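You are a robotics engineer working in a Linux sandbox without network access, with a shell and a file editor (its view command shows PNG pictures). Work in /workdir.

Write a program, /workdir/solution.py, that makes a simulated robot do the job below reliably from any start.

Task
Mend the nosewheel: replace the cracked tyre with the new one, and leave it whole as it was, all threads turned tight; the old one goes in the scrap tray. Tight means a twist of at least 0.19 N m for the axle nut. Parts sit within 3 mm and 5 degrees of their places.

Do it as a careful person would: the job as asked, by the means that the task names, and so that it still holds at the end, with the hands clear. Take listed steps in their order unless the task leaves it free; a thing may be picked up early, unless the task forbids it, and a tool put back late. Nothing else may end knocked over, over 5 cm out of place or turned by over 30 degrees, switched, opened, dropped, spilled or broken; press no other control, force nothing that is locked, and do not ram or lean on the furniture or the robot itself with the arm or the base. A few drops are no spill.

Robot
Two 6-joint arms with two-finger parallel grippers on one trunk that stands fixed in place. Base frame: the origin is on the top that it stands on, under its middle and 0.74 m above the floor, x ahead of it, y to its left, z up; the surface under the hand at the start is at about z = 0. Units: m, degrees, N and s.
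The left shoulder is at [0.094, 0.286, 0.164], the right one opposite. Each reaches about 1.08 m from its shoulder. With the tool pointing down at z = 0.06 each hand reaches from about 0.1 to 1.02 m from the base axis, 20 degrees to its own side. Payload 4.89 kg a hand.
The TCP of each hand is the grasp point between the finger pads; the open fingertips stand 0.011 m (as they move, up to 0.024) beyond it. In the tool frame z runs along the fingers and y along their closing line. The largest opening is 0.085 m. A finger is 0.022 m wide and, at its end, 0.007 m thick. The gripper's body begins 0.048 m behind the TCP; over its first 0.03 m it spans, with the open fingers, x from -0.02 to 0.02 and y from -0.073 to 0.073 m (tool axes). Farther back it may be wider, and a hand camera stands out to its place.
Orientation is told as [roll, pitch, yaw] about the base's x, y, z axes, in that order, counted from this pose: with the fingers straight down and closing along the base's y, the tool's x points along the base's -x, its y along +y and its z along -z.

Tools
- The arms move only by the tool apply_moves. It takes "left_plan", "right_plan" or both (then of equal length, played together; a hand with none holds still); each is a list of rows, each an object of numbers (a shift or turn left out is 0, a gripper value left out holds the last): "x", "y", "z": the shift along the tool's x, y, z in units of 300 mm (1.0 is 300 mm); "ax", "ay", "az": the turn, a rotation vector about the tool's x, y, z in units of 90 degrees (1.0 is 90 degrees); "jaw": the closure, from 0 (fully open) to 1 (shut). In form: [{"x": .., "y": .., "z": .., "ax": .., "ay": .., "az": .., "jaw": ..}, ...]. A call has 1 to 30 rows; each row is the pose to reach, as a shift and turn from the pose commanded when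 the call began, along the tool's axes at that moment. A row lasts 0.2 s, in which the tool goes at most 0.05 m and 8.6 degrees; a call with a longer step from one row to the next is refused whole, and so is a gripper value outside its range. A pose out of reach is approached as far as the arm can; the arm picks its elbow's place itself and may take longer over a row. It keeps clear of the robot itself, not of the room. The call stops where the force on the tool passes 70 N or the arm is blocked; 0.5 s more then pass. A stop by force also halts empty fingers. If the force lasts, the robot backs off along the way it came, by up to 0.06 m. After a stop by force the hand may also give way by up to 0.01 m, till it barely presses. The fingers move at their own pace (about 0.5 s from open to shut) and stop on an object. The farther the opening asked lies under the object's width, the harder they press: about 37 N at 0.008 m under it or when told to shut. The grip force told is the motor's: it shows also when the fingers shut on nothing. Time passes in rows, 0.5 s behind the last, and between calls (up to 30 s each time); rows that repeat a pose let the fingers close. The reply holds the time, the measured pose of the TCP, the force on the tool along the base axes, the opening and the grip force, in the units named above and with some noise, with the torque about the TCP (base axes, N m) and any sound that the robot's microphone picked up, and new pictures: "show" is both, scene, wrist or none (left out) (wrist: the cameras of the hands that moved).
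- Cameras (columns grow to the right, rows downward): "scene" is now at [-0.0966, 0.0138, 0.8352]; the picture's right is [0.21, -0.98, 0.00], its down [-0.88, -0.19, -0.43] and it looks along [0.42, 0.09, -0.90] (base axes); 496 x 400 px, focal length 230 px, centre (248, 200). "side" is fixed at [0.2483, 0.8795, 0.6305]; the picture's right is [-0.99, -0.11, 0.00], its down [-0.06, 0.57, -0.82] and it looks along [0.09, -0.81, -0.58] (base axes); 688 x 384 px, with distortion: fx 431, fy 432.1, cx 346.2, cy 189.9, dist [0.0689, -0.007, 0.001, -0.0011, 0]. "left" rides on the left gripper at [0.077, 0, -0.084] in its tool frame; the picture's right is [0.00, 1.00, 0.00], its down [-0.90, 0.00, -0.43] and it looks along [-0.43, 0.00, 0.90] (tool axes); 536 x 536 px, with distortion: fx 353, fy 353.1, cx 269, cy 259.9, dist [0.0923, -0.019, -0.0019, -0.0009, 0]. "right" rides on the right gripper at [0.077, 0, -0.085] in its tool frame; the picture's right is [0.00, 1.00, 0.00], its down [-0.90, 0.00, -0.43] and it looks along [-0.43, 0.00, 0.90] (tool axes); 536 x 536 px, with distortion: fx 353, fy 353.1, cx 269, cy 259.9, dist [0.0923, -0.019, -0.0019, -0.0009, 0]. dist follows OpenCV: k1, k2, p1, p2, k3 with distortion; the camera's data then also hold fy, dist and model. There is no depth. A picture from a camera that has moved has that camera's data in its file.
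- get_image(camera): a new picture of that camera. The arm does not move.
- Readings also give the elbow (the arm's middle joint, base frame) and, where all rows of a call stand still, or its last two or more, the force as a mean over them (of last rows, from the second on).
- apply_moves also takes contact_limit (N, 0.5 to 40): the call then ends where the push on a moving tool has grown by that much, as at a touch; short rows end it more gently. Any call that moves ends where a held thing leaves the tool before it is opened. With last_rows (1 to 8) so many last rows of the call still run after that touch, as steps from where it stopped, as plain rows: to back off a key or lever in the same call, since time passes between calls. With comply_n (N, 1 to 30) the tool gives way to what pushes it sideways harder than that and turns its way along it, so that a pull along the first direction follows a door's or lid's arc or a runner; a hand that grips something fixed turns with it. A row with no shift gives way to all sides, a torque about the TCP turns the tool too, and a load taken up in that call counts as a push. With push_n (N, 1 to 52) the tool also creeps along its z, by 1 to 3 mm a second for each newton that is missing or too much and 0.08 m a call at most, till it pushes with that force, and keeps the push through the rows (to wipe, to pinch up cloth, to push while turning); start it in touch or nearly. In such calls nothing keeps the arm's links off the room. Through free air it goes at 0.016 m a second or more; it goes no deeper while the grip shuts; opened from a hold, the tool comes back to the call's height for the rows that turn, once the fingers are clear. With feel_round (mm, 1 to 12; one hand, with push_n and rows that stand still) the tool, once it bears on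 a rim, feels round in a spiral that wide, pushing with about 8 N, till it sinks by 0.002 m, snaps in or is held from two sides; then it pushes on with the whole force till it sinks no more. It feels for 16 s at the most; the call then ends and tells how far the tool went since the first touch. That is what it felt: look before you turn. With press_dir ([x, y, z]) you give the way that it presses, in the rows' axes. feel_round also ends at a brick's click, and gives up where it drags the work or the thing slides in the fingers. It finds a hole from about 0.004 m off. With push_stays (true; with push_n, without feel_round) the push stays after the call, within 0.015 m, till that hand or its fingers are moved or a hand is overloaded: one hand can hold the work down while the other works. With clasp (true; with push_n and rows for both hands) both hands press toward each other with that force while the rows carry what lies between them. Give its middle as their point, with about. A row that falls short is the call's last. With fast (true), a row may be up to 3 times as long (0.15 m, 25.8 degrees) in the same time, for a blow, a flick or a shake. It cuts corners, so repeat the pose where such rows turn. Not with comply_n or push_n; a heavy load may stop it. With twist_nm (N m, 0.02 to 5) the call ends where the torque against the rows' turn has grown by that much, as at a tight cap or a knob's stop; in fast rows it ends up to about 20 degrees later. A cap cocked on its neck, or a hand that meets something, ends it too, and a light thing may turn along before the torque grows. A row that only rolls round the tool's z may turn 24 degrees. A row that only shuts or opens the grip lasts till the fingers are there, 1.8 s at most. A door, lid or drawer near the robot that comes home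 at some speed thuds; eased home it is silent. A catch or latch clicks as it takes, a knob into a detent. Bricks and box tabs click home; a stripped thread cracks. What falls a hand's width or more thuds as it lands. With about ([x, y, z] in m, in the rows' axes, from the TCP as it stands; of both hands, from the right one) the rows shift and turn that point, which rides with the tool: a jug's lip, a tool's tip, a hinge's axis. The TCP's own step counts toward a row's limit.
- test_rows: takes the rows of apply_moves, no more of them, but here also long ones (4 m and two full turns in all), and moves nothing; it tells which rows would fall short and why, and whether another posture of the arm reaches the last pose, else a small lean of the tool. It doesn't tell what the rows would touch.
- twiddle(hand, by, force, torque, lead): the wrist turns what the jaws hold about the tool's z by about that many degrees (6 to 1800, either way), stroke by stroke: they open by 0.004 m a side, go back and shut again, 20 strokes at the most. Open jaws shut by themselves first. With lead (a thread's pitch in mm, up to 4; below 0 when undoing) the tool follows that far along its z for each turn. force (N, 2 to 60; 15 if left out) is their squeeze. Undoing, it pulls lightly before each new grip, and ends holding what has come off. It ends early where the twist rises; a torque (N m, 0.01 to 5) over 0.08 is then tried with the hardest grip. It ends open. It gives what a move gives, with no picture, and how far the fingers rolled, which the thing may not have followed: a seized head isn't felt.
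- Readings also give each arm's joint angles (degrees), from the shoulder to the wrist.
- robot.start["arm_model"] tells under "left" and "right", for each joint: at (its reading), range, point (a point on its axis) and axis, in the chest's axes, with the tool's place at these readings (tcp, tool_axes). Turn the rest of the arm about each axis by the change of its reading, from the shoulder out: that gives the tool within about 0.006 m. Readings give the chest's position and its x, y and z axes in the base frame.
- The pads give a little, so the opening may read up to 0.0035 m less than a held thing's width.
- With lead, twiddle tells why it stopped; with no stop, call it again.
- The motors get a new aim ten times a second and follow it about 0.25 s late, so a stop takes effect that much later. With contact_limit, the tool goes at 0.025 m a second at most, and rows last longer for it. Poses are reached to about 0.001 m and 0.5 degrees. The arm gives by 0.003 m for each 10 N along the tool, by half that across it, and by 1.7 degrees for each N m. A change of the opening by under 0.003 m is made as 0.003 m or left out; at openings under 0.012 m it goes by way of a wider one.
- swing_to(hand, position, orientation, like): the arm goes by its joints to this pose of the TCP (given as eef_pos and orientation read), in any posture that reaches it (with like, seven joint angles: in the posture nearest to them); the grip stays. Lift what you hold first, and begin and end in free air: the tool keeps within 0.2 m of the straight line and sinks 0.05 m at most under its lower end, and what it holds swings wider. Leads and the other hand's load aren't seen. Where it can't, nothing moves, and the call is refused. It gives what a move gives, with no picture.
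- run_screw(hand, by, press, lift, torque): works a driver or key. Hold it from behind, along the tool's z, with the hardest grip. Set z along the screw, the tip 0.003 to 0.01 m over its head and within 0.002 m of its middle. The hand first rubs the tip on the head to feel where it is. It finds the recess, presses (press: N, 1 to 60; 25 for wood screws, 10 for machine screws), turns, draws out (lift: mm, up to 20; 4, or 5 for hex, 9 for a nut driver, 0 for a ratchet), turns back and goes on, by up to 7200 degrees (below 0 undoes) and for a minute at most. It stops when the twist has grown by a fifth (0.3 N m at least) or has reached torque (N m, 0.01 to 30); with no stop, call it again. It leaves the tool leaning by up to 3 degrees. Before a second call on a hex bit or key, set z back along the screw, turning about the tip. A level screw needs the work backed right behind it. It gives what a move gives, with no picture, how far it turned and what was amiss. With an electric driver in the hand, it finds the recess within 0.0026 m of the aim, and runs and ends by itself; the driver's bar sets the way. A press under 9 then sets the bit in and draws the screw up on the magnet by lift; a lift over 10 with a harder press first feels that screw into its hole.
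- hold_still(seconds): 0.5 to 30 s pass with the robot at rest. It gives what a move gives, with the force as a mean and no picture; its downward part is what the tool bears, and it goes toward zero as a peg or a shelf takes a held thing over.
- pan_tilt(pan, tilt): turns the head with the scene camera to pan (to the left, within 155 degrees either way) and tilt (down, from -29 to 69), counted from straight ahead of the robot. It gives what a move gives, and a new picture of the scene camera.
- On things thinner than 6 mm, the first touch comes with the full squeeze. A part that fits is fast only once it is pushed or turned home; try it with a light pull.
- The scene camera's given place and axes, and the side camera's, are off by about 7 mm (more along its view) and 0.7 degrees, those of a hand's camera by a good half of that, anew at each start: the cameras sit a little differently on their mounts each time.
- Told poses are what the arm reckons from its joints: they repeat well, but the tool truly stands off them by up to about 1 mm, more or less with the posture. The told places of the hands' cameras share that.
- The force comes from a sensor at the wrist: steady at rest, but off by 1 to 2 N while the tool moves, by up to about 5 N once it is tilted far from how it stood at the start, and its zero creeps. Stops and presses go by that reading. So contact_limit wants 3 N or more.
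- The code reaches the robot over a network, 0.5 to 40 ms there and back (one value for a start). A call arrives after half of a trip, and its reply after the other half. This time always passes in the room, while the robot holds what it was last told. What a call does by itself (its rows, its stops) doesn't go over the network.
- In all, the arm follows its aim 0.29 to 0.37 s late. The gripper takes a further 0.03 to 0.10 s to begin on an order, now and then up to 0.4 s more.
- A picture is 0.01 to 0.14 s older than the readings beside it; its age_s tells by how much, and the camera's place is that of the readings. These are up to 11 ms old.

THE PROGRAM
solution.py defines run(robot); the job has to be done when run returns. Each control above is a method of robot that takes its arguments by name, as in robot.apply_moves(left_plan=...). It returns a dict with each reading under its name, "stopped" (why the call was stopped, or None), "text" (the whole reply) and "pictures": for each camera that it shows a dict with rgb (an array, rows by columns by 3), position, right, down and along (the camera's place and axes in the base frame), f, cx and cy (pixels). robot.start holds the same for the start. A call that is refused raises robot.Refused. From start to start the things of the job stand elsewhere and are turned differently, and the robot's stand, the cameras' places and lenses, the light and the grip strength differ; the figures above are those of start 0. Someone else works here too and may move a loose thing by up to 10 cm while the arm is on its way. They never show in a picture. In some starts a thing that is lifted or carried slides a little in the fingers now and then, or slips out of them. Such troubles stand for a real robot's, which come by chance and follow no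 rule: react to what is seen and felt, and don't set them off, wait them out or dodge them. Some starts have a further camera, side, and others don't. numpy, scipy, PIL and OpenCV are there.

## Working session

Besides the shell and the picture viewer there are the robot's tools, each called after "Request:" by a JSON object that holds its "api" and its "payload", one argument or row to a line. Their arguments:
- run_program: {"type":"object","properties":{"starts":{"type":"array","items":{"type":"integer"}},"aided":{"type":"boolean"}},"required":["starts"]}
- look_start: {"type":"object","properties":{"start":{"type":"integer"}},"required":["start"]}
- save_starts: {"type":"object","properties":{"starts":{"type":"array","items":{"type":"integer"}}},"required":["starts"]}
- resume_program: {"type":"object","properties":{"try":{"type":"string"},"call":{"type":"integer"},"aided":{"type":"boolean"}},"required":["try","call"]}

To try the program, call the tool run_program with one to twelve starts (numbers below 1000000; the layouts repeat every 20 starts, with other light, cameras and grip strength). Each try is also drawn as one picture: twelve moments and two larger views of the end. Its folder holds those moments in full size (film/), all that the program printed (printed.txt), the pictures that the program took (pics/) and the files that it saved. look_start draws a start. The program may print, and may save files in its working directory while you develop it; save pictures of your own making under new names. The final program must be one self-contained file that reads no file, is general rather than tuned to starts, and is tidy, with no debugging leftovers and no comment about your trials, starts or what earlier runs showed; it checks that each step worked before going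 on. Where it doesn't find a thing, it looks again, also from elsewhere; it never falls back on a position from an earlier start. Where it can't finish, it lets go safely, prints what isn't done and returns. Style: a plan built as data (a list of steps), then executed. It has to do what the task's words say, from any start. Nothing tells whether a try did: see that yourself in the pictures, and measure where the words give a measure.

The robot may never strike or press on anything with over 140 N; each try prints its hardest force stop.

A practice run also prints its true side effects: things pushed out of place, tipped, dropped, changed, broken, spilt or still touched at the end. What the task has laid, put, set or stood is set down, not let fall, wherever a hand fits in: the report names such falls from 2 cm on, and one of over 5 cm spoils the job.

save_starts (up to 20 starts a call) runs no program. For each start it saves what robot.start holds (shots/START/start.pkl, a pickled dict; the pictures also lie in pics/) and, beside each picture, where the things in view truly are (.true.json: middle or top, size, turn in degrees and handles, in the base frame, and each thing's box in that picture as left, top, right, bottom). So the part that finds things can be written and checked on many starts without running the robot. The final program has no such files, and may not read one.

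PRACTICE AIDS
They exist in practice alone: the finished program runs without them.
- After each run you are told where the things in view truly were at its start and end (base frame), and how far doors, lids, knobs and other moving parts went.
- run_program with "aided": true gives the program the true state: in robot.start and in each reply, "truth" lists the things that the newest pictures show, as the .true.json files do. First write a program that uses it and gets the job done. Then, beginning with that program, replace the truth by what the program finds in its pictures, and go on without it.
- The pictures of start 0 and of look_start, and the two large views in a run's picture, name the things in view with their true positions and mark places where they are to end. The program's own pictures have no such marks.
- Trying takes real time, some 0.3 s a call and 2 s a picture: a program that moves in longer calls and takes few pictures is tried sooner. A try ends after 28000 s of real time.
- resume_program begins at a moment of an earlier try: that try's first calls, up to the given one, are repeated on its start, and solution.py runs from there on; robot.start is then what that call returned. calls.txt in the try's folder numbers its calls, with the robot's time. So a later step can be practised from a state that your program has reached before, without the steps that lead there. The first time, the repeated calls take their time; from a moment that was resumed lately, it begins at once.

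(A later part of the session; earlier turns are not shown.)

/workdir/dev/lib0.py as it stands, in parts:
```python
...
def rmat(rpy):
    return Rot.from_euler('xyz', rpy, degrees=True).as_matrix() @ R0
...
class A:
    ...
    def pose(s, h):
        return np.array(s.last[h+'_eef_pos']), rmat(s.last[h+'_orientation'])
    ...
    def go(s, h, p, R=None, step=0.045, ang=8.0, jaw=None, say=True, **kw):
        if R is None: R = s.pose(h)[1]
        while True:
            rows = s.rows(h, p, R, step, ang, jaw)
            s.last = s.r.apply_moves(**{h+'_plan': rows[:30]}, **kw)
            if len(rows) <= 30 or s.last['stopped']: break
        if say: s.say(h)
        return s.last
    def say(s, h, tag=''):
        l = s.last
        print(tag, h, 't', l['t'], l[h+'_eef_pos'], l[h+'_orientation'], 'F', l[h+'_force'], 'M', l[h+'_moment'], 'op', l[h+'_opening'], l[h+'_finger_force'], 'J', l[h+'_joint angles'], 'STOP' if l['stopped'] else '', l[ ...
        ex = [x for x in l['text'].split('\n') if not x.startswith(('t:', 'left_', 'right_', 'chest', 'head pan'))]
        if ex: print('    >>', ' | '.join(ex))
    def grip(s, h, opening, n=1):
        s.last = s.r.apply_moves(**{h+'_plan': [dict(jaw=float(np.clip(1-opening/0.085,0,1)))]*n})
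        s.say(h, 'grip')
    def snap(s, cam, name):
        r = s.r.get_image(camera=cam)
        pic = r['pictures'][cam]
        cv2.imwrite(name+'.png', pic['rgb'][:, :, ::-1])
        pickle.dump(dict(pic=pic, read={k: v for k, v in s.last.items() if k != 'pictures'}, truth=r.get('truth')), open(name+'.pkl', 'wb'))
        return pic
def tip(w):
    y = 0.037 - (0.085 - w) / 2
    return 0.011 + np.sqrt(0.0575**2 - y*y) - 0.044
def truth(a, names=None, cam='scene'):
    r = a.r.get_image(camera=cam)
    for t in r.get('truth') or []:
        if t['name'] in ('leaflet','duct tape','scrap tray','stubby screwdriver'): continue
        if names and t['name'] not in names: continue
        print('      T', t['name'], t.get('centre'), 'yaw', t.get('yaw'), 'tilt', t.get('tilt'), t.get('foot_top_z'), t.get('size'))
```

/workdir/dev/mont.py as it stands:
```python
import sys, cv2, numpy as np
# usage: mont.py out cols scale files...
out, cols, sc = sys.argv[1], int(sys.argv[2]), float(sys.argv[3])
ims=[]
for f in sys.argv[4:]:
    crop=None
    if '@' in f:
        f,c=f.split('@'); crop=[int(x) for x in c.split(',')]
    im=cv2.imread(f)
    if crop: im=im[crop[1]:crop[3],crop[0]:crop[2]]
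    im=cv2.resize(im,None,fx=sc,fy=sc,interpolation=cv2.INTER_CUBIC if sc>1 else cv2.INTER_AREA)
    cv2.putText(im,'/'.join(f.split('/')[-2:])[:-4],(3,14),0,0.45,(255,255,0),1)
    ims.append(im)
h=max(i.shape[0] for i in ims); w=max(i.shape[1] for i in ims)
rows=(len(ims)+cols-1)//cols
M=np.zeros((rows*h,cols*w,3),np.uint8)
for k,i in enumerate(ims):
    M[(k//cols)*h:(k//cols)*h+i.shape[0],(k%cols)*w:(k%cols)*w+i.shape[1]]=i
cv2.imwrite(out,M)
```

```bash
cd /workdir; R=$(ls -d runs/* | tail -1); grep -v '>> right joints allow[^|]*$' $R/printed.txt; tail -3 $R/calls.txt; python3 dev/mont.py m1.png 3 1.0 $R/c[0-3].png $R/n[01].png
```

```text
 right t 2.3 [0.3003, 0.1498, 0.3301] [0.1, 0.0, 59.9] F [0.1, -0.3, 0.2] M [0.08, 0.02, 0.0] op 0.0852 0.1 J [54.6, 15.3, 0.0, 75.0, 90.2, 90.0, -5.3]  
 right t 3.8 [0.2401, 0.1801, 0.1801] [0.1, 0.0, 59.9] F [0.4, -0.8, 0.1] M [0.12, 0.07, 0.0] op 0.0403 0.1 J [60.9, 20.1, 0.0, 90.9, 111.1, 89.9, 1.0]  
 right t 5.5 [0.2401, 0.1803, 0.1315] [0.1, 0.0, 59.9] F [0.1, 0.6, 0.9] M [-0.07, 0.02, 0.01] op 0.0403 0.0 J [60.9, 22.8, 0.0, 94.9, 117.8, 89.9, 1.0]  
grip right t 6.6 [0.2406, 0.18, 0.131] [0.1, 0.0, 60.2] F [0.4, 0.2, 0.7] M [-0.02, 0.06, 0.0] op 0.0185 36.4 J [60.9, 22.8, 0.0, 95.0, 117.8, 89.9, 0.6]  
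pull right t 8.0 [0.2406, 0.18, 0.131] [0.1, 0.0, 60.2] F [0.5, 0.7, -5.7] M [0.0, 0.04, 0.0] op 0.0185 36.7 J [60.9, 22.8, 0.0, 95.0, 117.8, 89.9, 0.6]  
pull right t 9.2 [0.2406, 0.18, 0.131] [0.1, 0.0, 60.2] F [0.3, 0.8, -11.9] M [0.02, -0.02, 0.0] op 0.0185 37.0 J [60.9, 22.8, 0.0, 95.0, 117.8, 89.9, 0.6]  
pull right t 10.6 [0.2406, 0.18, 0.1311] [0.1, 0.0, 60.2] F [0.3, 0.9, -18.5] M [0.03, -0.04, 0.0] op 0.0185 36.4 J [60.9, 22.8, 0.0, 95.0, 117.8, 90.0, 0.7]  
pull right t 11.8 [0.2403, 0.1802, 0.1397] [0.0, -0.1, 60.2] F [-0.5, -0.3, -0.3] M [0.04, -0.05, -0.01] op 0.0185 36.6 J [60.9, 22.3, 0.0, 94.3, 116.7, 90.0, 0.7]  
    >> right joints allow a turn about the tool's z of: [170.0, -170.0] | heard: pop
pull right t 13.1 [0.2399, 0.1802, 0.1415] [0.0, -0.1, 60.2] F [-0.8, -0.5, 0.3] M [0.08, -0.11, -0.01] op 0.0185 36.9 J [60.9, 22.2, 0.0, 94.2, 116.4, 90.0, 0.7]  
pull right t 14.4 [0.24, 0.1802, 0.1437] [0.0, -0.1, 60.2] F [-0.4, -0.4, -0.1] M [0.06, -0.06, -0.01] op 0.0185 37.2 J [60.9, 22.1, 0.0, 94.0, 116.1, 90.0, 0.7]  
 right t 15.7 [0.2398, 0.1797, 0.1693] [0.0, -0.1, 60.2] F [0.6, -0.2, -0.3] M [0.05, 0.1, -0.01] op 0.0185 36.3 J [60.9, 20.6, 0.0, 92.0, 112.6, 90.0, 0.7]  
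      T tyre [0.316, 0.383, 0.014] yaw 31.0 tilt 0 [0.0, 0.028] [0.09, 0.09, 0.028]
      T outer rim [0.24, 0.18, 0.07] yaw -90.0 tilt 0 [0.057, 0.084] [0.058, 0.058, 0.027]
      T axle spacer [0.24, 0.18, 0.089] yaw -90.0 tilt 0 [0.084, 0.094] [0.018, 0.018, 0.01]
      T axle nut [0.24, 0.18, 0.099] yaw -90.0 tilt 0 [0.094, 0.104] [0.027, 0.027, 0.01]
      T axle cap [0.239, 0.18, 0.152] yaw -89.0 tilt 0 [0.144, 0.159] [0.019, 0.018, 0.015]
      T cracked tyre [0.24, 0.18, 0.057] yaw -90.0 tilt 0 [0.043, 0.071] [0.09, 0.09, 0.028]
 right t 17.2 [0.3598, 0.0996, 0.171] [-0.1, 0.2, 59.9] F [0.0, 0.1, -0.1] M [-0.03, -0.01, 0.0] op 0.0185 36.3 J [47.2, 17.3, 0.0, 96.2, 113.3, 90.1, -12.7]  
 right t 18.8 [0.3604, 0.1002, 0.0352] [-0.1, -0.2, 59.9] F [0.4, 0.0, 0.8] M [0.0, 0.06, 0.01] op 0.0185 37.1 J [47.1, 27.4, 0.0, 105.0, 132.6, 90.0, -12.8]  
 right t 20.7 [0.3605, 0.1002, 0.0252] [0.0, -0.2, 59.9] F [0.0, 0.0, 0.8] M [0.01, -0.04, 0.01] op 0.0185 36.8 J [47.1, 28.3, 0.0, 105.4, 133.9, 90.0, -12.8] STOP stopped in row 7 (right hand): the force on the tool changed by as much as was asked; the commanded pose now lies on the row's line, as far along as the tool got
    >> right joints allow a turn about the tool's z of: [180.0, -160.0] | stopped in row 7 (right hand): the force on the tool changed by as much as was asked; the commanded pose now lies on the row's line, as far along as the tool got
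grip right t 21.8 [0.3605, 0.1002, 0.0251] [-0.1, -0.1, 59.9] F [0.3, 0.1, 0.1] M [-0.01, 0.04, 0.01] op 0.0403 0.0 J [47.1, 28.3, 0.0, 105.4, 133.9, 90.0, -12.8]  
 right t 22.9 [0.3593, 0.1001, 0.0799] [-0.1, 0.4, 59.9] F [-0.6, 0.0, 0.2] M [0.01, -0.08, -0.01] op 0.0403 0.0 J [47.2, 23.5, 0.0, 102.5, 125.7, 90.1, -12.6]  
      T tyre [0.316, 0.383, 0.014] yaw 31.0 tilt 0 [0.0, 0.028] [0.09, 0.09, 0.028]
      T outer rim [0.24, 0.18, 0.07] yaw -90.0 tilt 0 [0.057, 0.084] [0.058, 0.058, 0.027]
      T axle spacer [0.24, 0.18, 0.089] yaw -90.0 tilt 0 [0.084, 0.094] [0.018, 0.018, 0.01]
      T axle nut [0.24, 0.18, 0.099] yaw -90.0 tilt 0 [0.094, 0.104] [0.027, 0.027, 0.01]
      T axle cap [0.36, 0.1, 0.008] yaw -89.0 tilt 0 [0.0, 0.015] [0.019, 0.018, 0.015]
      T cracked tyre [0.24, 0.18, 0.057] yaw -90.0 tilt 0 [0.043, 0.071] [0.09, 0.09, 0.028]
 right t 24.2 [0.3602, 0.0995, 0.1704] [0.2, -0.2, 60.3] F [-0.2, -0.4, -0.4] M [0.07, -0.02, -0.01] op 0.0403 0.1 J [46.9, 17.1, 0.0, 96.6, 113.9, 89.7, -13.4]  
 right t 25.7 [0.2408, 0.1804, 0.1698] [-0.1, -0.2, 59.7] F [0.2, -0.3, 0.3] M [0.06, 0.03, 0.01] op 0.0403 0.0 J [60.9, 20.6, 0.0, 91.9, 112.7, 90.1, 1.2]  
 right t 27.7 [0.2397, 0.1801, 0.1198] [0.1, -0.1, 60.2] F [0.3, -0.6, -0.1] M [0.08, 0.06, 0.02] op 0.0403 0.0 J [60.9, 23.5, 0.0, 95.8, 119.4, 89.9, 0.8]  
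tw right t 66.2 [0.2407, 0.1794, 0.1203] [0.4, 0.4, 60.2] F [0.3, 0.3, 0.6] M [-0.05, 0.06, 0.0] op 0.0408 0.0 J [60.7, 23.6, 0.0, 95.4, 118.7, 89.6, 0.5]  
    >> fingers rolled: -360.0 | strokes: 4
      T axle nut [0.24, 0.18, 0.1] yaw -90.0 tilt 0 [0.095, 0.105] [0.027, 0.027, 0.01]
tw right t 104.6 [0.2408, 0.1793, 0.1207] [1.0, 0.2, 59.7] F [0.0, -0.8, 0.0] M [0.12, 0.02, 0.01] op 0.0408 0.0 J [60.5, 23.4, 0.0, 95.7, 118.9, 89.0, 0.8]  
    >> fingers rolled: -360.0 | strokes: 4
      T axle nut [0.24, 0.18, 0.101] yaw -91.0 tilt 0 [0.096, 0.106] [0.027, 0.027, 0.01]
tw right t 144.8 [0.241, 0.1792, 0.1221] [1.6, 0.0, 59.4] F [0.8, 0.5, 0.6] M [-0.07, 0.12, 0.0] op 0.0408 0.0 J [60.2, 23.2, 0.0, 95.9, 119.1, 88.4, 0.8]  
    >> fingers rolled: -360.0 | strokes: 4
      T axle nut [0.24, 0.18, 0.102] yaw -92.0 tilt 0 [0.097, 0.107] [0.027, 0.027, 0.01]
31 104.6 s get_image
32 144.8 s twiddle
33 144.8 s get_image
```

View /workdir/m1.png

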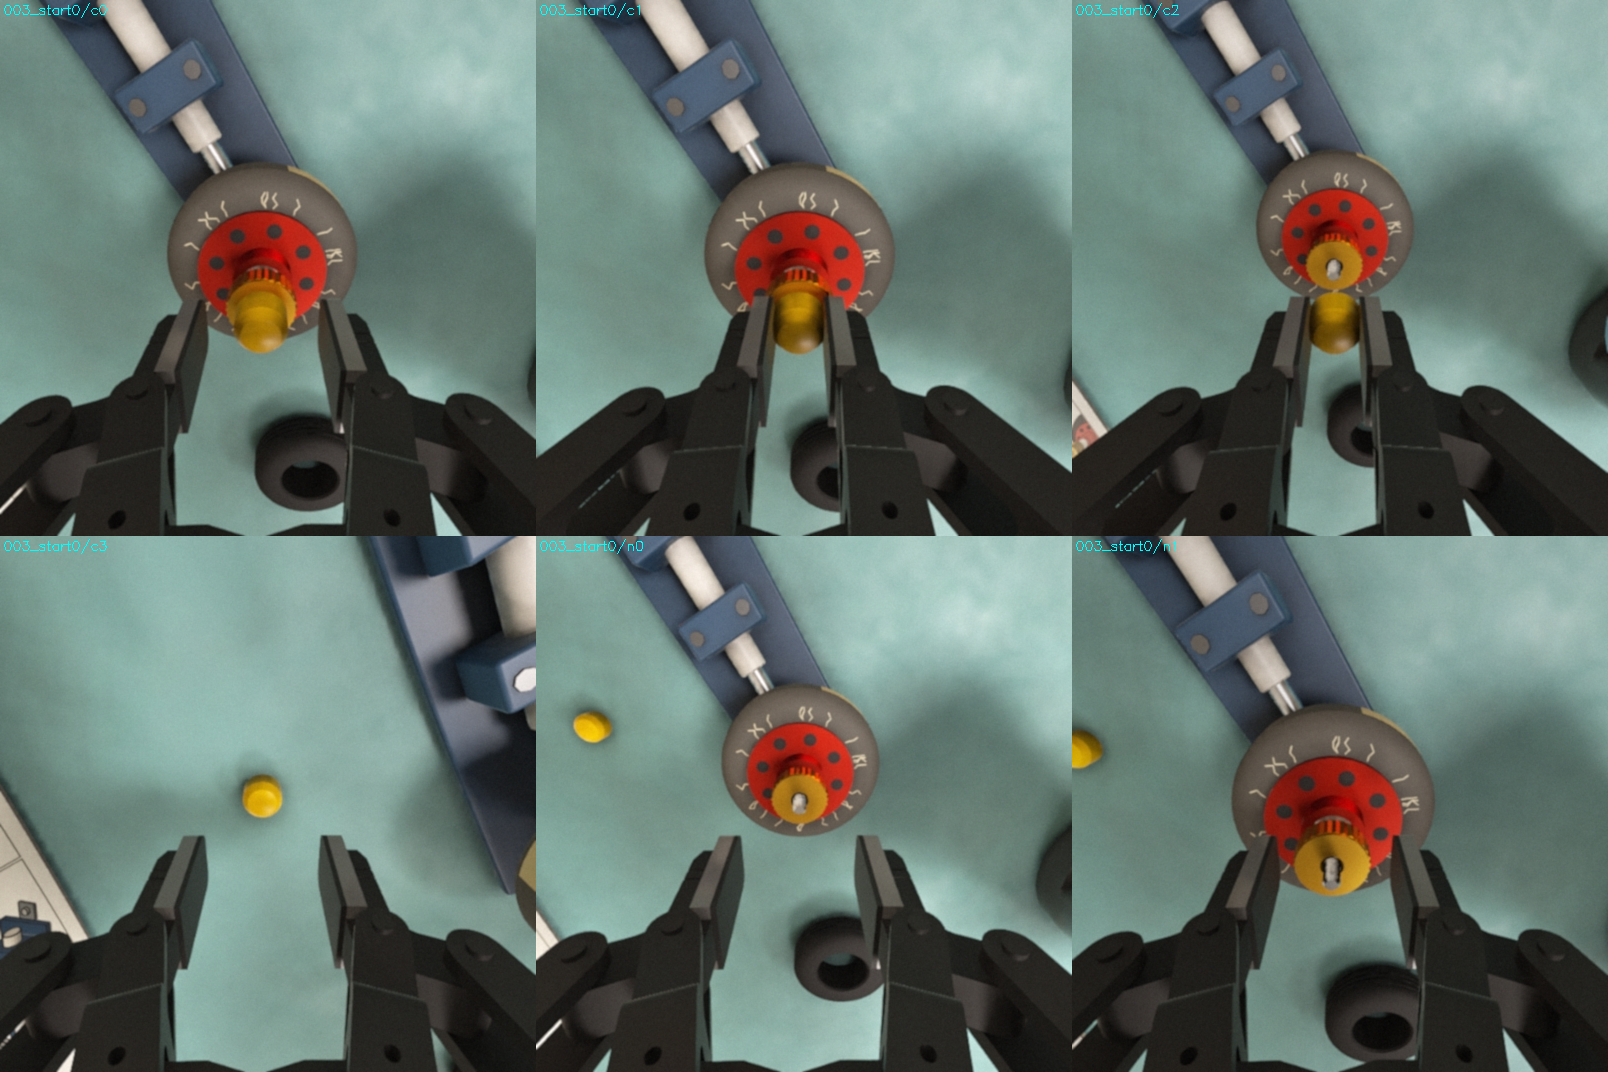

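```bash
cd /workdir && sed -i "s/        if ex: print('    >>', ' | '.join(ex))/        ex = [x for x in ex if 'joints allow' not in x and x != l['stopped']]\n        if ex: print('    >>', ' | '.join(ex))/" dev/lib0.py && cat >> dev/lib0.py <<'EOF'
def roll(a, h, deg, dz=0.0, step=22, jaw=None, **kw):
    n = int(np.ceil(abs(deg)/step))
    rows = [dict(az=deg*i/n/90, z=dz*i/n/0.3) for i in range(1, n+1)]
    a.last = a.r.apply_moves(**{h+'_plan': rows}, **kw)
    a.say(h, 'roll')
EOF
cat dev/lib0.py > solution.py; cat >> solution.py <<'EOF'
def run(robot):
    a = A(robot); h='right'
    X, Y = 0.24, 0.18
    a.last = robot.hold_still(seconds=0.5)
    Rd = rmat([0,0,60])
    z = 0.0985+tip(0.027)
    a.go(h, [X, Y, z], Rd, step=0.01)
    roll(a, h, 150)
    for i in range(12):
        a.grip(h, 0.0)
        roll(a, h, -300, -0.001*300/360)
        a.last = robot.apply_moves(right_plan=[dict(z=-0.0015/0.3)]*3); a.say(h, 'pull')
        truth(a, ['axle nut'], h)
        if a.last['right_force'][2] > -2.5: break
        a.last = robot.apply_moves(right_plan=[dict(z=0.0015/0.3)])
        a.grip(h, 0.036)
        roll(a, h, 300)
    a.snap(h, 'n2')
    p, R = a.pose(h)
    a.go(h, [p[0], p[1], 0.16], R, step=0.005)
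    a.snap(h, 'n3')
    truth(a, ['axle nut'], h)
    roll(a, h, 150)
    a.go(h, [0.36, 0.16, 0.17], Rd)
    a.go(h, [0.36, 0.16, 0.035], Rd)
    a.go(h, [0.36, 0.16, 0.02], Rd, step=0.002, contact_limit=4)
    a.grip(h, 0.04)
    a.go(h, [0.36, 0.16, 0.08], Rd)
    a.snap(h, 'n4')
    for name, w, zt, y in (('s', 0.018, 0.0855, 0.22), ('r', 0.024, 0.0755, 0.02)):
        a.go(h, [*a.pose(h)[0][:2], 0.17], Rd)
        a.go(h, [X, Y, 0.17], Rd)
        a.snap(h, name+'0')
        a.go(h, [X, Y, zt+tip(w)], Rd, step=0.01)
        a.snap(h, name+'1')
        a.grip(h, 0.0)
        for i in range(3):
            a.last = robot.apply_moves(right_plan=[dict(z=-0.002/0.3)]*3); a.say(h, 'pull')
        a.go(h, [X, Y, 0.18], Rd, step=0.005)
        a.snap(h, name+'2')
        a.go(h, [0.36, y, 0.18], Rd)
        a.go(h, [0.36, y, 0.05], Rd)
        a.go(h, [0.36, y, 0.02], Rd, step=0.002, contact_limit=4)
        a.grip(h, 0.04)
        a.go(h, [0.36, y, 0.08], Rd)
        a.snap(h, name+'3')
    truth(a)
    a.go(h, [*a.pose(h)[0][:2], 0.17], Rd)
    a.go(h, [X, Y, 0.17], Rd)
    a.snap(h, 'e0')
    a.go(h, [0.24, 0.15, 0.13], rmat([0,-45,90]), jaw=0)
    a.snap(h, 'e1')
    a.go(h, [X, Y, 0.17], Rd)
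EOF
```

```text
(no output)
```

Request:
{"api": "resume_program", "payload": {
  "try": "runs/003_start0",
  "call": 33,
  "aided": true
}}

```text
start 0: the program ran to its end; ended at 213 s after 59 calls; force stops 0; side effects: none; picture: runs/004_start0/film.png
truly, at the start (base frame, m): tyre middle [0.316, 0.383, 0.014], turned 31.0 degrees; outer rim middle [0.24, 0.18, 0.07], turned -90.0 degrees; axle spacer middle [0.24, 0.18, 0.089], turned -90.0 degrees; axle nut middle [0.24, 0.18, 0.099], turned -90.0 degrees; axle cap middle [0.24, 0.18, 0.113], turned -90.0 degrees; cracked tyre middle [0.24, 0.18, 0.057], turned -90.0 degrees; scrap tray top [0.27, -0.17, 0.004], turned -90.0 degrees; leaflet middle [0.589, 0.102, 0.133], turned -108.0 degrees; duct tape middle [0.69, 0.63, 0.024], turned -78.0 degrees
truly, at the end (base frame, m): tyre middle [0.316, 0.383, 0.014], turned 31.0 degrees; outer rim middle [0.24, 0.18, 0.071], turned -90.0 degrees; axle spacer middle [0.24, 0.18, 0.089], turned -90.0 degrees; axle nut middle [0.24, 0.18, 0.103], turned 166.0 degrees; axle cap middle [0.36, 0.1, 0.008], turned -89.0 degrees; cracked tyre middle [0.24, 0.18, 0.057], turned -90.0 degrees; scrap tray top [0.27, -0.17, 0.004], turned -90.0 degrees; leaflet middle [0.589, 0.102, 0.133], turned -108.0 degrees; duct tape middle [0.69, 0.63, 0.024], turned -78.0 degrees; scrap tray middle [0.27, -0.17, 0.015], turned -90.0 degrees
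, -10.2] M [0.05, 0.14, 0.03] op 0.0259 36.9 J [60.8, 24.9, 0.0, 97.0, 121.9, 89.9, 0.8]  
 right t 197.1 [0.2398, 0.1803, 0.1448] [0.1, -0.2, 60.1] F [0.1, -0.2, 0.8] M [0.03, 0.02, 0.01] op 0.0 29.5 J [60.9, 22.0, 0.0, 94.0, 116.2, 89.9, 0.9] STOP stopped in row 9 (right hand): the held thing left the tool; the commanded pose is now the measured one
 right t 198.8 [0.3596, 0.0202, 0.1801] [0.3, -0.3, 60.1] F [0.4, -0.7, 0.3] M [0.09, 0.07, -0.01] op 0.0 30.0 J [41.0, 7.9, 0.0, 106.7, 114.8, 89.7, -19.0]  
 right t 200.1 [0.3606, 0.0191, 0.0505] [-0.2, 0.2, 60.1] F [0.4, 0.0, 0.1] M [0.01, 0.07, 0.01] op 0.0 29.6 J [41.1, 18.6, 0.0, 115.8, 134.3, 90.3, -18.9]  
 right t 203.8 [0.3602, 0.0195, 0.0237] [-0.2, 0.1, 60.1] F [-0.1, -0.1, 1.3] M [0.04, 0.0, 0.01] op 0.0 29.7 J [41.2, 21.5, 0.0, 117.0, 138.4, 90.2, -18.9] STOP stopped in row 16 (right hand): the force on the tool changed by as much as was asked; the commanded pose now lies on the row's line, as far along as the tool got
grip right t 204.9 [0.3601, 0.0195, 0.0236] [-0.2, 0.1, 59.6] F [-0.1, -0.3, -0.1] M [0.03, -0.01, 0.0] op 0.0401 0.0 J [41.2, 21.5, 0.0, 117.0, 138.4, 90.2, -18.4]  
 right t 206.0 [0.36, 0.0203, 0.0801] [0.0, 0.1, 60.1] F [-0.2, 0.0, 0.5] M [0.0, 0.0, -0.01] op 0.0401 0.0 J [41.2, 15.7, 0.0, 114.1, 129.6, 90.0, -18.9]  
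      T tyre [0.316, 0.383, 0.014] yaw 31.0 tilt 0 [0.0, 0.028] [0.09, 0.09, 0.028]
      T outer rim [0.24, 0.18, 0.071] yaw -90.0 tilt 0 [0.057, 0.084] [0.058, 0.058, 0.027]
      T axle spacer [0.24, 0.18, 0.089] yaw -90.0 tilt 0 [0.084, 0.094] [0.018, 0.018, 0.01]
      T axle nut [0.24, 0.18, 0.103] yaw 166.0 tilt 0 [0.098, 0.108] [0.027, 0.027, 0.01]
      T axle cap [0.36, 0.1, 0.008] yaw -89.0 tilt 0 [0.0, 0.015] [0.019, 0.018, 0.015]
      T cracked tyre [0.24, 0.18, 0.057] yaw -90.0 tilt 0 [0.043, 0.071] [0.09, 0.09, 0.028]
 right t 207.1 [0.3602, 0.0201, 0.1694] [0.0, -0.1, 60.1] F [-0.4, -1.1, -0.2] M [0.16, -0.04, 0.0] op 0.0401 0.2 J [41.1, 8.6, 0.0, 107.6, 116.3, 90.0, -18.9]  
 right t 208.8 [0.2399, 0.1801, 0.1711] [-0.2, 0.0, 60.1] F [0.8, -0.6, 0.3] M [0.11, 0.14, 0.0] op 0.0401 0.1 J [61.0, 20.6, 0.0, 91.8, 112.4, 90.2, 0.9]  
 right t 210.9 [0.24, 0.1496, 0.1302] [0.1, -45.0, 89.8] F [-1.7, -1.4, 0.1] M [0.17, -0.11, -0.19] op 0.0852 0.0 J [47.8, 16.8, 0.0, 130.3, 183.6, 61.7, -32.5]  
 right t 213.1 [0.2395, 0.1803, 0.1695] [0.2, 0.0, 60.2] F [0.8, -0.7, 0.2] M [0.11, 0.12, -0.02] op 0.0852 0.0 J [60.9, 20.6, 0.0, 91.9, 112.5, 89.8, 0.7]
```

```bash
cd /workdir; R=$(ls -d runs/* | tail -1); cut -c1-150 $R/printed.txt; tail -3 $R/calls.txt; python3 dev/mont.py m1.png 4 0.9 $R/n[34].png $R/s[0-3].png $R/r[0-3].png $R/e[01].png
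```

```text
 right t 146.7 [0.2394, 0.1802, 0.1222] [0.2, 0.1, 59.9] F [0.2, -0.4, 0.3] M [0.05, 0.03, -0.01] op 0.0408 0.0 J [60.9, 23.4, 0.0, 95.5, 118.8, 89.8,
roll right t 148.2 [0.24, 0.1804, 0.1226] [0.2, 0.0, -20.4] F [-0.1, 0.0, 0.5] M [0.0, 0.0, 0.01] op 0.0408 0.1 J [61.0, 23.4, 0.0, 95.6, 119.1, 90.0,
    >> right hand out of reach, approached as far as the arm can: row 4 (row 4: the arm would meet the other arm; short by 0.0 m and 5.0 degrees)
grip right t 149.3 [0.2397, 0.1797, 0.1226] [0.0, 0.0, -20.4] F [-0.6, -3.0, 0.3] M [0.01, 0.08, 0.01] op 0.0264 36.7 J [61.0, 23.3, 0.0, 95.6, 119.0,
roll right t 152.6 [0.2408, 0.1804, 0.1231] [0.4, 0.2, -123.5] F [5.7, -2.5, -0.2] M [0.1, 0.05, -0.03] op 0.0264 37.0 J [61.0, 23.4, 0.0, 95.5, 119.0
    >> right hand out of reach, approached as far as the arm can: row 13 (row 13: joint 6 at its end (1 is at the shoulder); short by 0.001 m and 22.0
pull right t 153.9 [0.2408, 0.1804, 0.1231] [0.3, 0.2, -123.4] F [3.4, -2.9, -1.3] M [0.1, -0.01, -0.02] op 0.0264 37.0 J [61.0, 23.4, 0.0, 95.5, 119.
      T axle nut [0.24, 0.18, 0.103] yaw 164.0 tilt 0 [0.098, 0.108] [0.027, 0.027, 0.01]
 right t 155.5 [0.2393, 0.1807, 0.1497] [0.2, 0.1, -123.6] F [-0.2, -0.1, 0.6] M [0.02, 0.0, -0.01] op 0.0 22.8 J [61.1, 21.7, 0.0, 93.5, 115.4, 90.2,
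      T axle nut [0.24, 0.18, 0.103] yaw 162.0 tilt 0 [0.098, 0.108] [0.027, 0.027, 0.01]
roll right t 157.6 [0.2393, 0.1806, 0.1499] [-0.3, 0.1, 86.4] F [-0.2, 0.3, -0.3] M [-0.05, -0.01, -0.01] op 0.0 23.2 J [61.1, 21.8, 0.0, 93.4, 115.2,
 right t 159.1 [0.3602, 0.16, 0.1704] [0.0, -0.1, 60.1] F [0.5, -0.7, 0.6] M [0.09, 0.08, 0.0] op 0.0 22.6 J [50.8, 24.0, 0.0, 87.0, 111.0, 90.0, -9.3
 right t 160.6 [0.36, 0.1601, 0.0344] [-0.1, -0.1, 60.1] F [-0.2, -0.3, 0.2] M [0.04, -0.02, 0.01] op 0.0 23.0 J [50.9, 33.1, 0.0, 95.4, 128.5, 90.1, 
 right t 162.8 [0.3601, 0.1601, 0.0238] [-0.1, 0.0, 60.0] F [0.2, -1.1, 1.0] M [0.12, 0.04, 0.01] op 0.0 22.5 J [50.8, 34.0, 0.0, 95.7, 129.7, 90.1, -
grip right t 163.9 [0.3601, 0.1601, 0.0238] [-0.1, 0.0, 60.0] F [0.1, -0.8, -0.1] M [0.11, 0.02, 0.0] op 0.0401 0.1 J [50.8, 34.0, 0.0, 95.7, 129.7, 9
 right t 165.0 [0.3596, 0.1598, 0.0793] [0.3, 0.2, 60.0] F [-0.2, 0.1, -0.1] M [-0.01, -0.03, -0.02] op 0.0401 0.0 J [50.7, 29.6, 0.0, 93.1, 122.4, 89
 right t 166.3 [0.3594, 0.1599, 0.1704] [-0.1, -0.2, 60.0] F [-0.3, -0.5, -0.2] M [0.07, -0.03, -0.01] op 0.0401 0.1 J [50.9, 23.9, 0.0, 87.2, 111.3, 
 right t 167.6 [0.2402, 0.1805, 0.1702] [0.0, 0.0, 60.0] F [1.0, -0.4, 0.3] M [0.08, 0.17, 0.01] op 0.0401 0.1 J [61.0, 20.7, 0.0, 91.7, 112.4, 90.0, 
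 right t 169.7 [0.2399, 0.1798, 0.1103] [0.1, 0.1, 60.0] F [1.6, -0.5, -0.5] M [0.07, 0.25, 0.02] op 0.0401 0.0 J [60.9, 24.2, 0.0, 96.3, 120.5, 89.9,
grip right t 170.8 [0.2402, 0.1798, 0.1107] [0.0, 0.0, 60.0] F [3.2, -1.2, 0.7] M [0.04, 0.09, 0.0] op 0.0259 36.9 J [60.9, 24.2, 0.0, 96.3, 120.5, 90
pull right t 172.1 [0.2403, 0.1798, 0.1107] [0.0, 0.1, 60.0] F [1.1, 0.2, -2.8] M [0.0, 0.06, -0.02] op 0.0259 37.0 J [60.9, 24.2, 0.0, 96.3, 120.5, 9
pull right t 173.4 [0.2403, 0.1798, 0.1107] [0.0, 0.1, 60.0] F [1.2, 0.5, -9.0] M [0.03, 0.07, -0.02] op 0.0259 36.9 J [60.9, 24.2, 0.0, 96.3, 120.5, 
pull right t 174.7 [0.2403, 0.1798, 0.1107] [0.0, 0.0, 60.0] F [1.1, 0.7, -15.8] M [0.04, 0.04, -0.02] op 0.0259 36.9 J [60.9, 24.2, 0.0, 96.3, 120.5,
 right t 176.5 [0.2403, 0.1804, 0.152] [0.1, -0.2, 60.0] F [0.2, -0.3, 0.3] M [0.04, 0.06, 0.02] op 0.0 29.5 J [60.9, 21.6, 0.0, 93.4, 115.2, 89.9, 0.
 right t 177.8 [0.3599, 0.22, 0.1793] [0.2, 0.0, 60.1] F [-0.2, -0.5, -0.4] M [0.06, -0.01, 0.0] op 0.0 29.9 J [53.9, 30.7, 0.0, 75.3, 106.0, 89.8, -6
 right t 179.1 [0.3609, 0.2201, 0.051] [-0.3, 0.1, 60.1] F [1.3, 0.0, 0.1] M [-0.01, 0.19, 0.03] op 0.0 29.8 J [54.0, 38.0, 0.0, 83.7, 121.6, 90.3, -6
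 right t 182.9 [0.36, 0.2199, 0.0237] [0.1, -0.2, 60.1] F [0.0, -0.6, 1.0] M [0.06, 0.0, 0.01] op 0.0 30.2 J [53.9, 39.8, 0.0, 85.3, 125.3, 89.9, -6.1
grip right t 184.0 [0.36, 0.2199, 0.0236] [0.1, -0.2, 60.1] F [0.1, -1.2, 0.1] M [0.17, 0.02, 0.02] op 0.0401 0.1 J [53.9, 39.8, 0.0, 85.3, 125.3, 89.
 right t 185.1 [0.3596, 0.2196, 0.0799] [-0.3, 0.1, 59.5] F [0.2, -0.1, -0.4] M [0.0, 0.04, -0.02] op 0.0401 0.0 J [54.0, 35.9, 0.0, 82.5, 118.3, 90.3
 right t 186.4 [0.3599, 0.22, 0.1705] [0.1, -0.2, 60.0] F [-0.4, 0.3, -0.2] M [-0.04, -0.03, -0.02] op 0.0401 0.0 J [53.9, 30.9, 0.0, 76.3, 107.5, 89.
 right t 187.7 [0.2407, 0.1792, 0.1706] [0.1, 0.3, 60.1] F [0.4, -0.6, 0.3] M [0.09, 0.07, 0.0] op 0.0401 0.1 J [60.8, 20.6, 0.0, 91.6, 112.0, 89.9, 0
 right t 190.0 [0.2401, 0.1793, 0.0994] [0.1, -0.2, 60.1] F [0.6, -0.1, -0.7] M [0.02, 0.11, 0.02] op 0.0401 0.1 J [60.9, 24.9, 0.0, 97.3, 122.3, 89.9
grip right t 191.1 [0.2404, 0.1792, 0.0997] [0.1, -0.2, 60.1] F [2.0, -0.7, 0.2] M [0.05, 0.1, 0.02] op 0.0259 37.2 J [60.9, 24.8, 0.0, 97.3, 122.3, 8
pull right t 192.4 [0.2404, 0.1793, 0.0997] [0.1, -0.1, 60.1] F [2.6, -2.5, -4.1] M [0.04, 0.09, 0.04] op 0.0259 36.9 J [60.9, 24.9, 0.0, 97.2, 122.2,
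pull right t 193.7 [0.2404, 0.1793, 0.0997] [0.1, -0.1, 60.1] F [3.2, -1.7, -6.7] M [0.03, 0.13, 0.03] op 0.0259 36.7 J [60.9, 24.9, 0.0, 97.1, 122.1,
pull right t 195.0 [0.2404, 0.1792, 0.0999] [0.1, 0.1, 60.1] F [3.6, -0.9, -10.2] M [0.05, 0.14, 0.03] op 0.0259 36.9 J [60.8, 24.9, 0.0, 97.0, 121.9,
 right t 197.1 [0.2398, 0.1803, 0.1448] [0.1, -0.2, 60.1] F [0.1, -0.2, 0.8] M [0.03, 0.02, 0.01] op 0.0 29.5 J [60.9, 22.0, 0.0, 94.0, 116.2, 89.9, 0
 right t 198.8 [0.3596, 0.0202, 0.1801] [0.3, -0.3, 60.1] F [0.4, -0.7, 0.3] M [0.09, 0.07, -0.01] op 0.0 30.0 J [41.0, 7.9, 0.0, 106.7, 114.8, 89.7, 
 right t 200.1 [0.3606, 0.0191, 0.0505] [-0.2, 0.2, 60.1] F [0.4, 0.0, 0.1] M [0.01, 0.07, 0.01] op 0.0 29.6 J [41.1, 18.6, 0.0, 115.8, 134.3, 90.3, -
 right t 203.8 [0.3602, 0.0195, 0.0237] [-0.2, 0.1, 60.1] F [-0.1, -0.1, 1.3] M [0.04, 0.0, 0.01] op 0.0 29.7 J [41.2, 21.5, 0.0, 117.0, 138.4, 90.2, 
grip right t 204.9 [0.3601, 0.0195, 0.0236] [-0.2, 0.1, 59.6] F [-0.1, -0.3, -0.1] M [0.03, -0.01, 0.0] op 0.0401 0.0 J [41.2, 21.5, 0.0, 117.0, 138.4
 right t 206.0 [0.36, 0.0203, 0.0801] [0.0, 0.1, 60.1] F [-0.2, 0.0, 0.5] M [0.0, 0.0, -0.01] op 0.0401 0.0 J [41.2, 15.7, 0.0, 114.1, 129.6, 90.0, -1
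      T tyre [0.316, 0.383, 0.014] yaw 31.0 tilt 0 [0.0, 0.028] [0.09, 0.09, 0.028]
      T outer rim [0.24, 0.18, 0.071] yaw -90.0 tilt 0 [0.057, 0.084] [0.058, 0.058, 0.027]
      T axle spacer [0.24, 0.18, 0.089] yaw -90.0 tilt 0 [0.084, 0.094] [0.018, 0.018, 0.01]
      T axle nut [0.24, 0.18, 0.103] yaw 166.0 tilt 0 [0.098, 0.108] [0.027, 0.027, 0.01]
      T axle cap [0.36, 0.1, 0.008] yaw -89.0 tilt 0 [0.0, 0.015] [0.019, 0.018, 0.015]
      T cracked tyre [0.24, 0.18, 0.057] yaw -90.0 tilt 0 [0.043, 0.071] [0.09, 0.09, 0.028]
 right t 207.1 [0.3602, 0.0201, 0.1694] [0.0, -0.1, 60.1] F [-0.4, -1.1, -0.2] M [0.16, -0.04, 0.0] op 0.0401 0.2 J [41.1, 8.6, 0.0, 107.6, 116.3, 90.
 right t 208.8 [0.2399, 0.1801, 0.1711] [-0.2, 0.0, 60.1] F [0.8, -0.6, 0.3] M [0.11, 0.14, 0.0] op 0.0401 0.1 J [61.0, 20.6, 0.0, 91.8, 112.4, 90.2, 
 right t 210.9 [0.24, 0.1496, 0.1302] [0.1, -45.0, 89.8] F [-1.7, -1.4, 0.1] M [0.17, -0.11, -0.19] op 0.0852 0.0 J [47.8, 16.8, 0.0, 130.3, 183.6, 61
 right t 213.1 [0.2395, 0.1803, 0.1695] [0.2, 0.0, 60.2] F [0.8, -0.7, 0.2] M [0.11, 0.12, -0.02] op 0.0852 0.0 J [60.9, 20.6, 0.0, 91.9, 112.5, 89.8,
90 210.9 s apply_moves
91 210.9 s get_image
92 213.1 s apply_moves
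```

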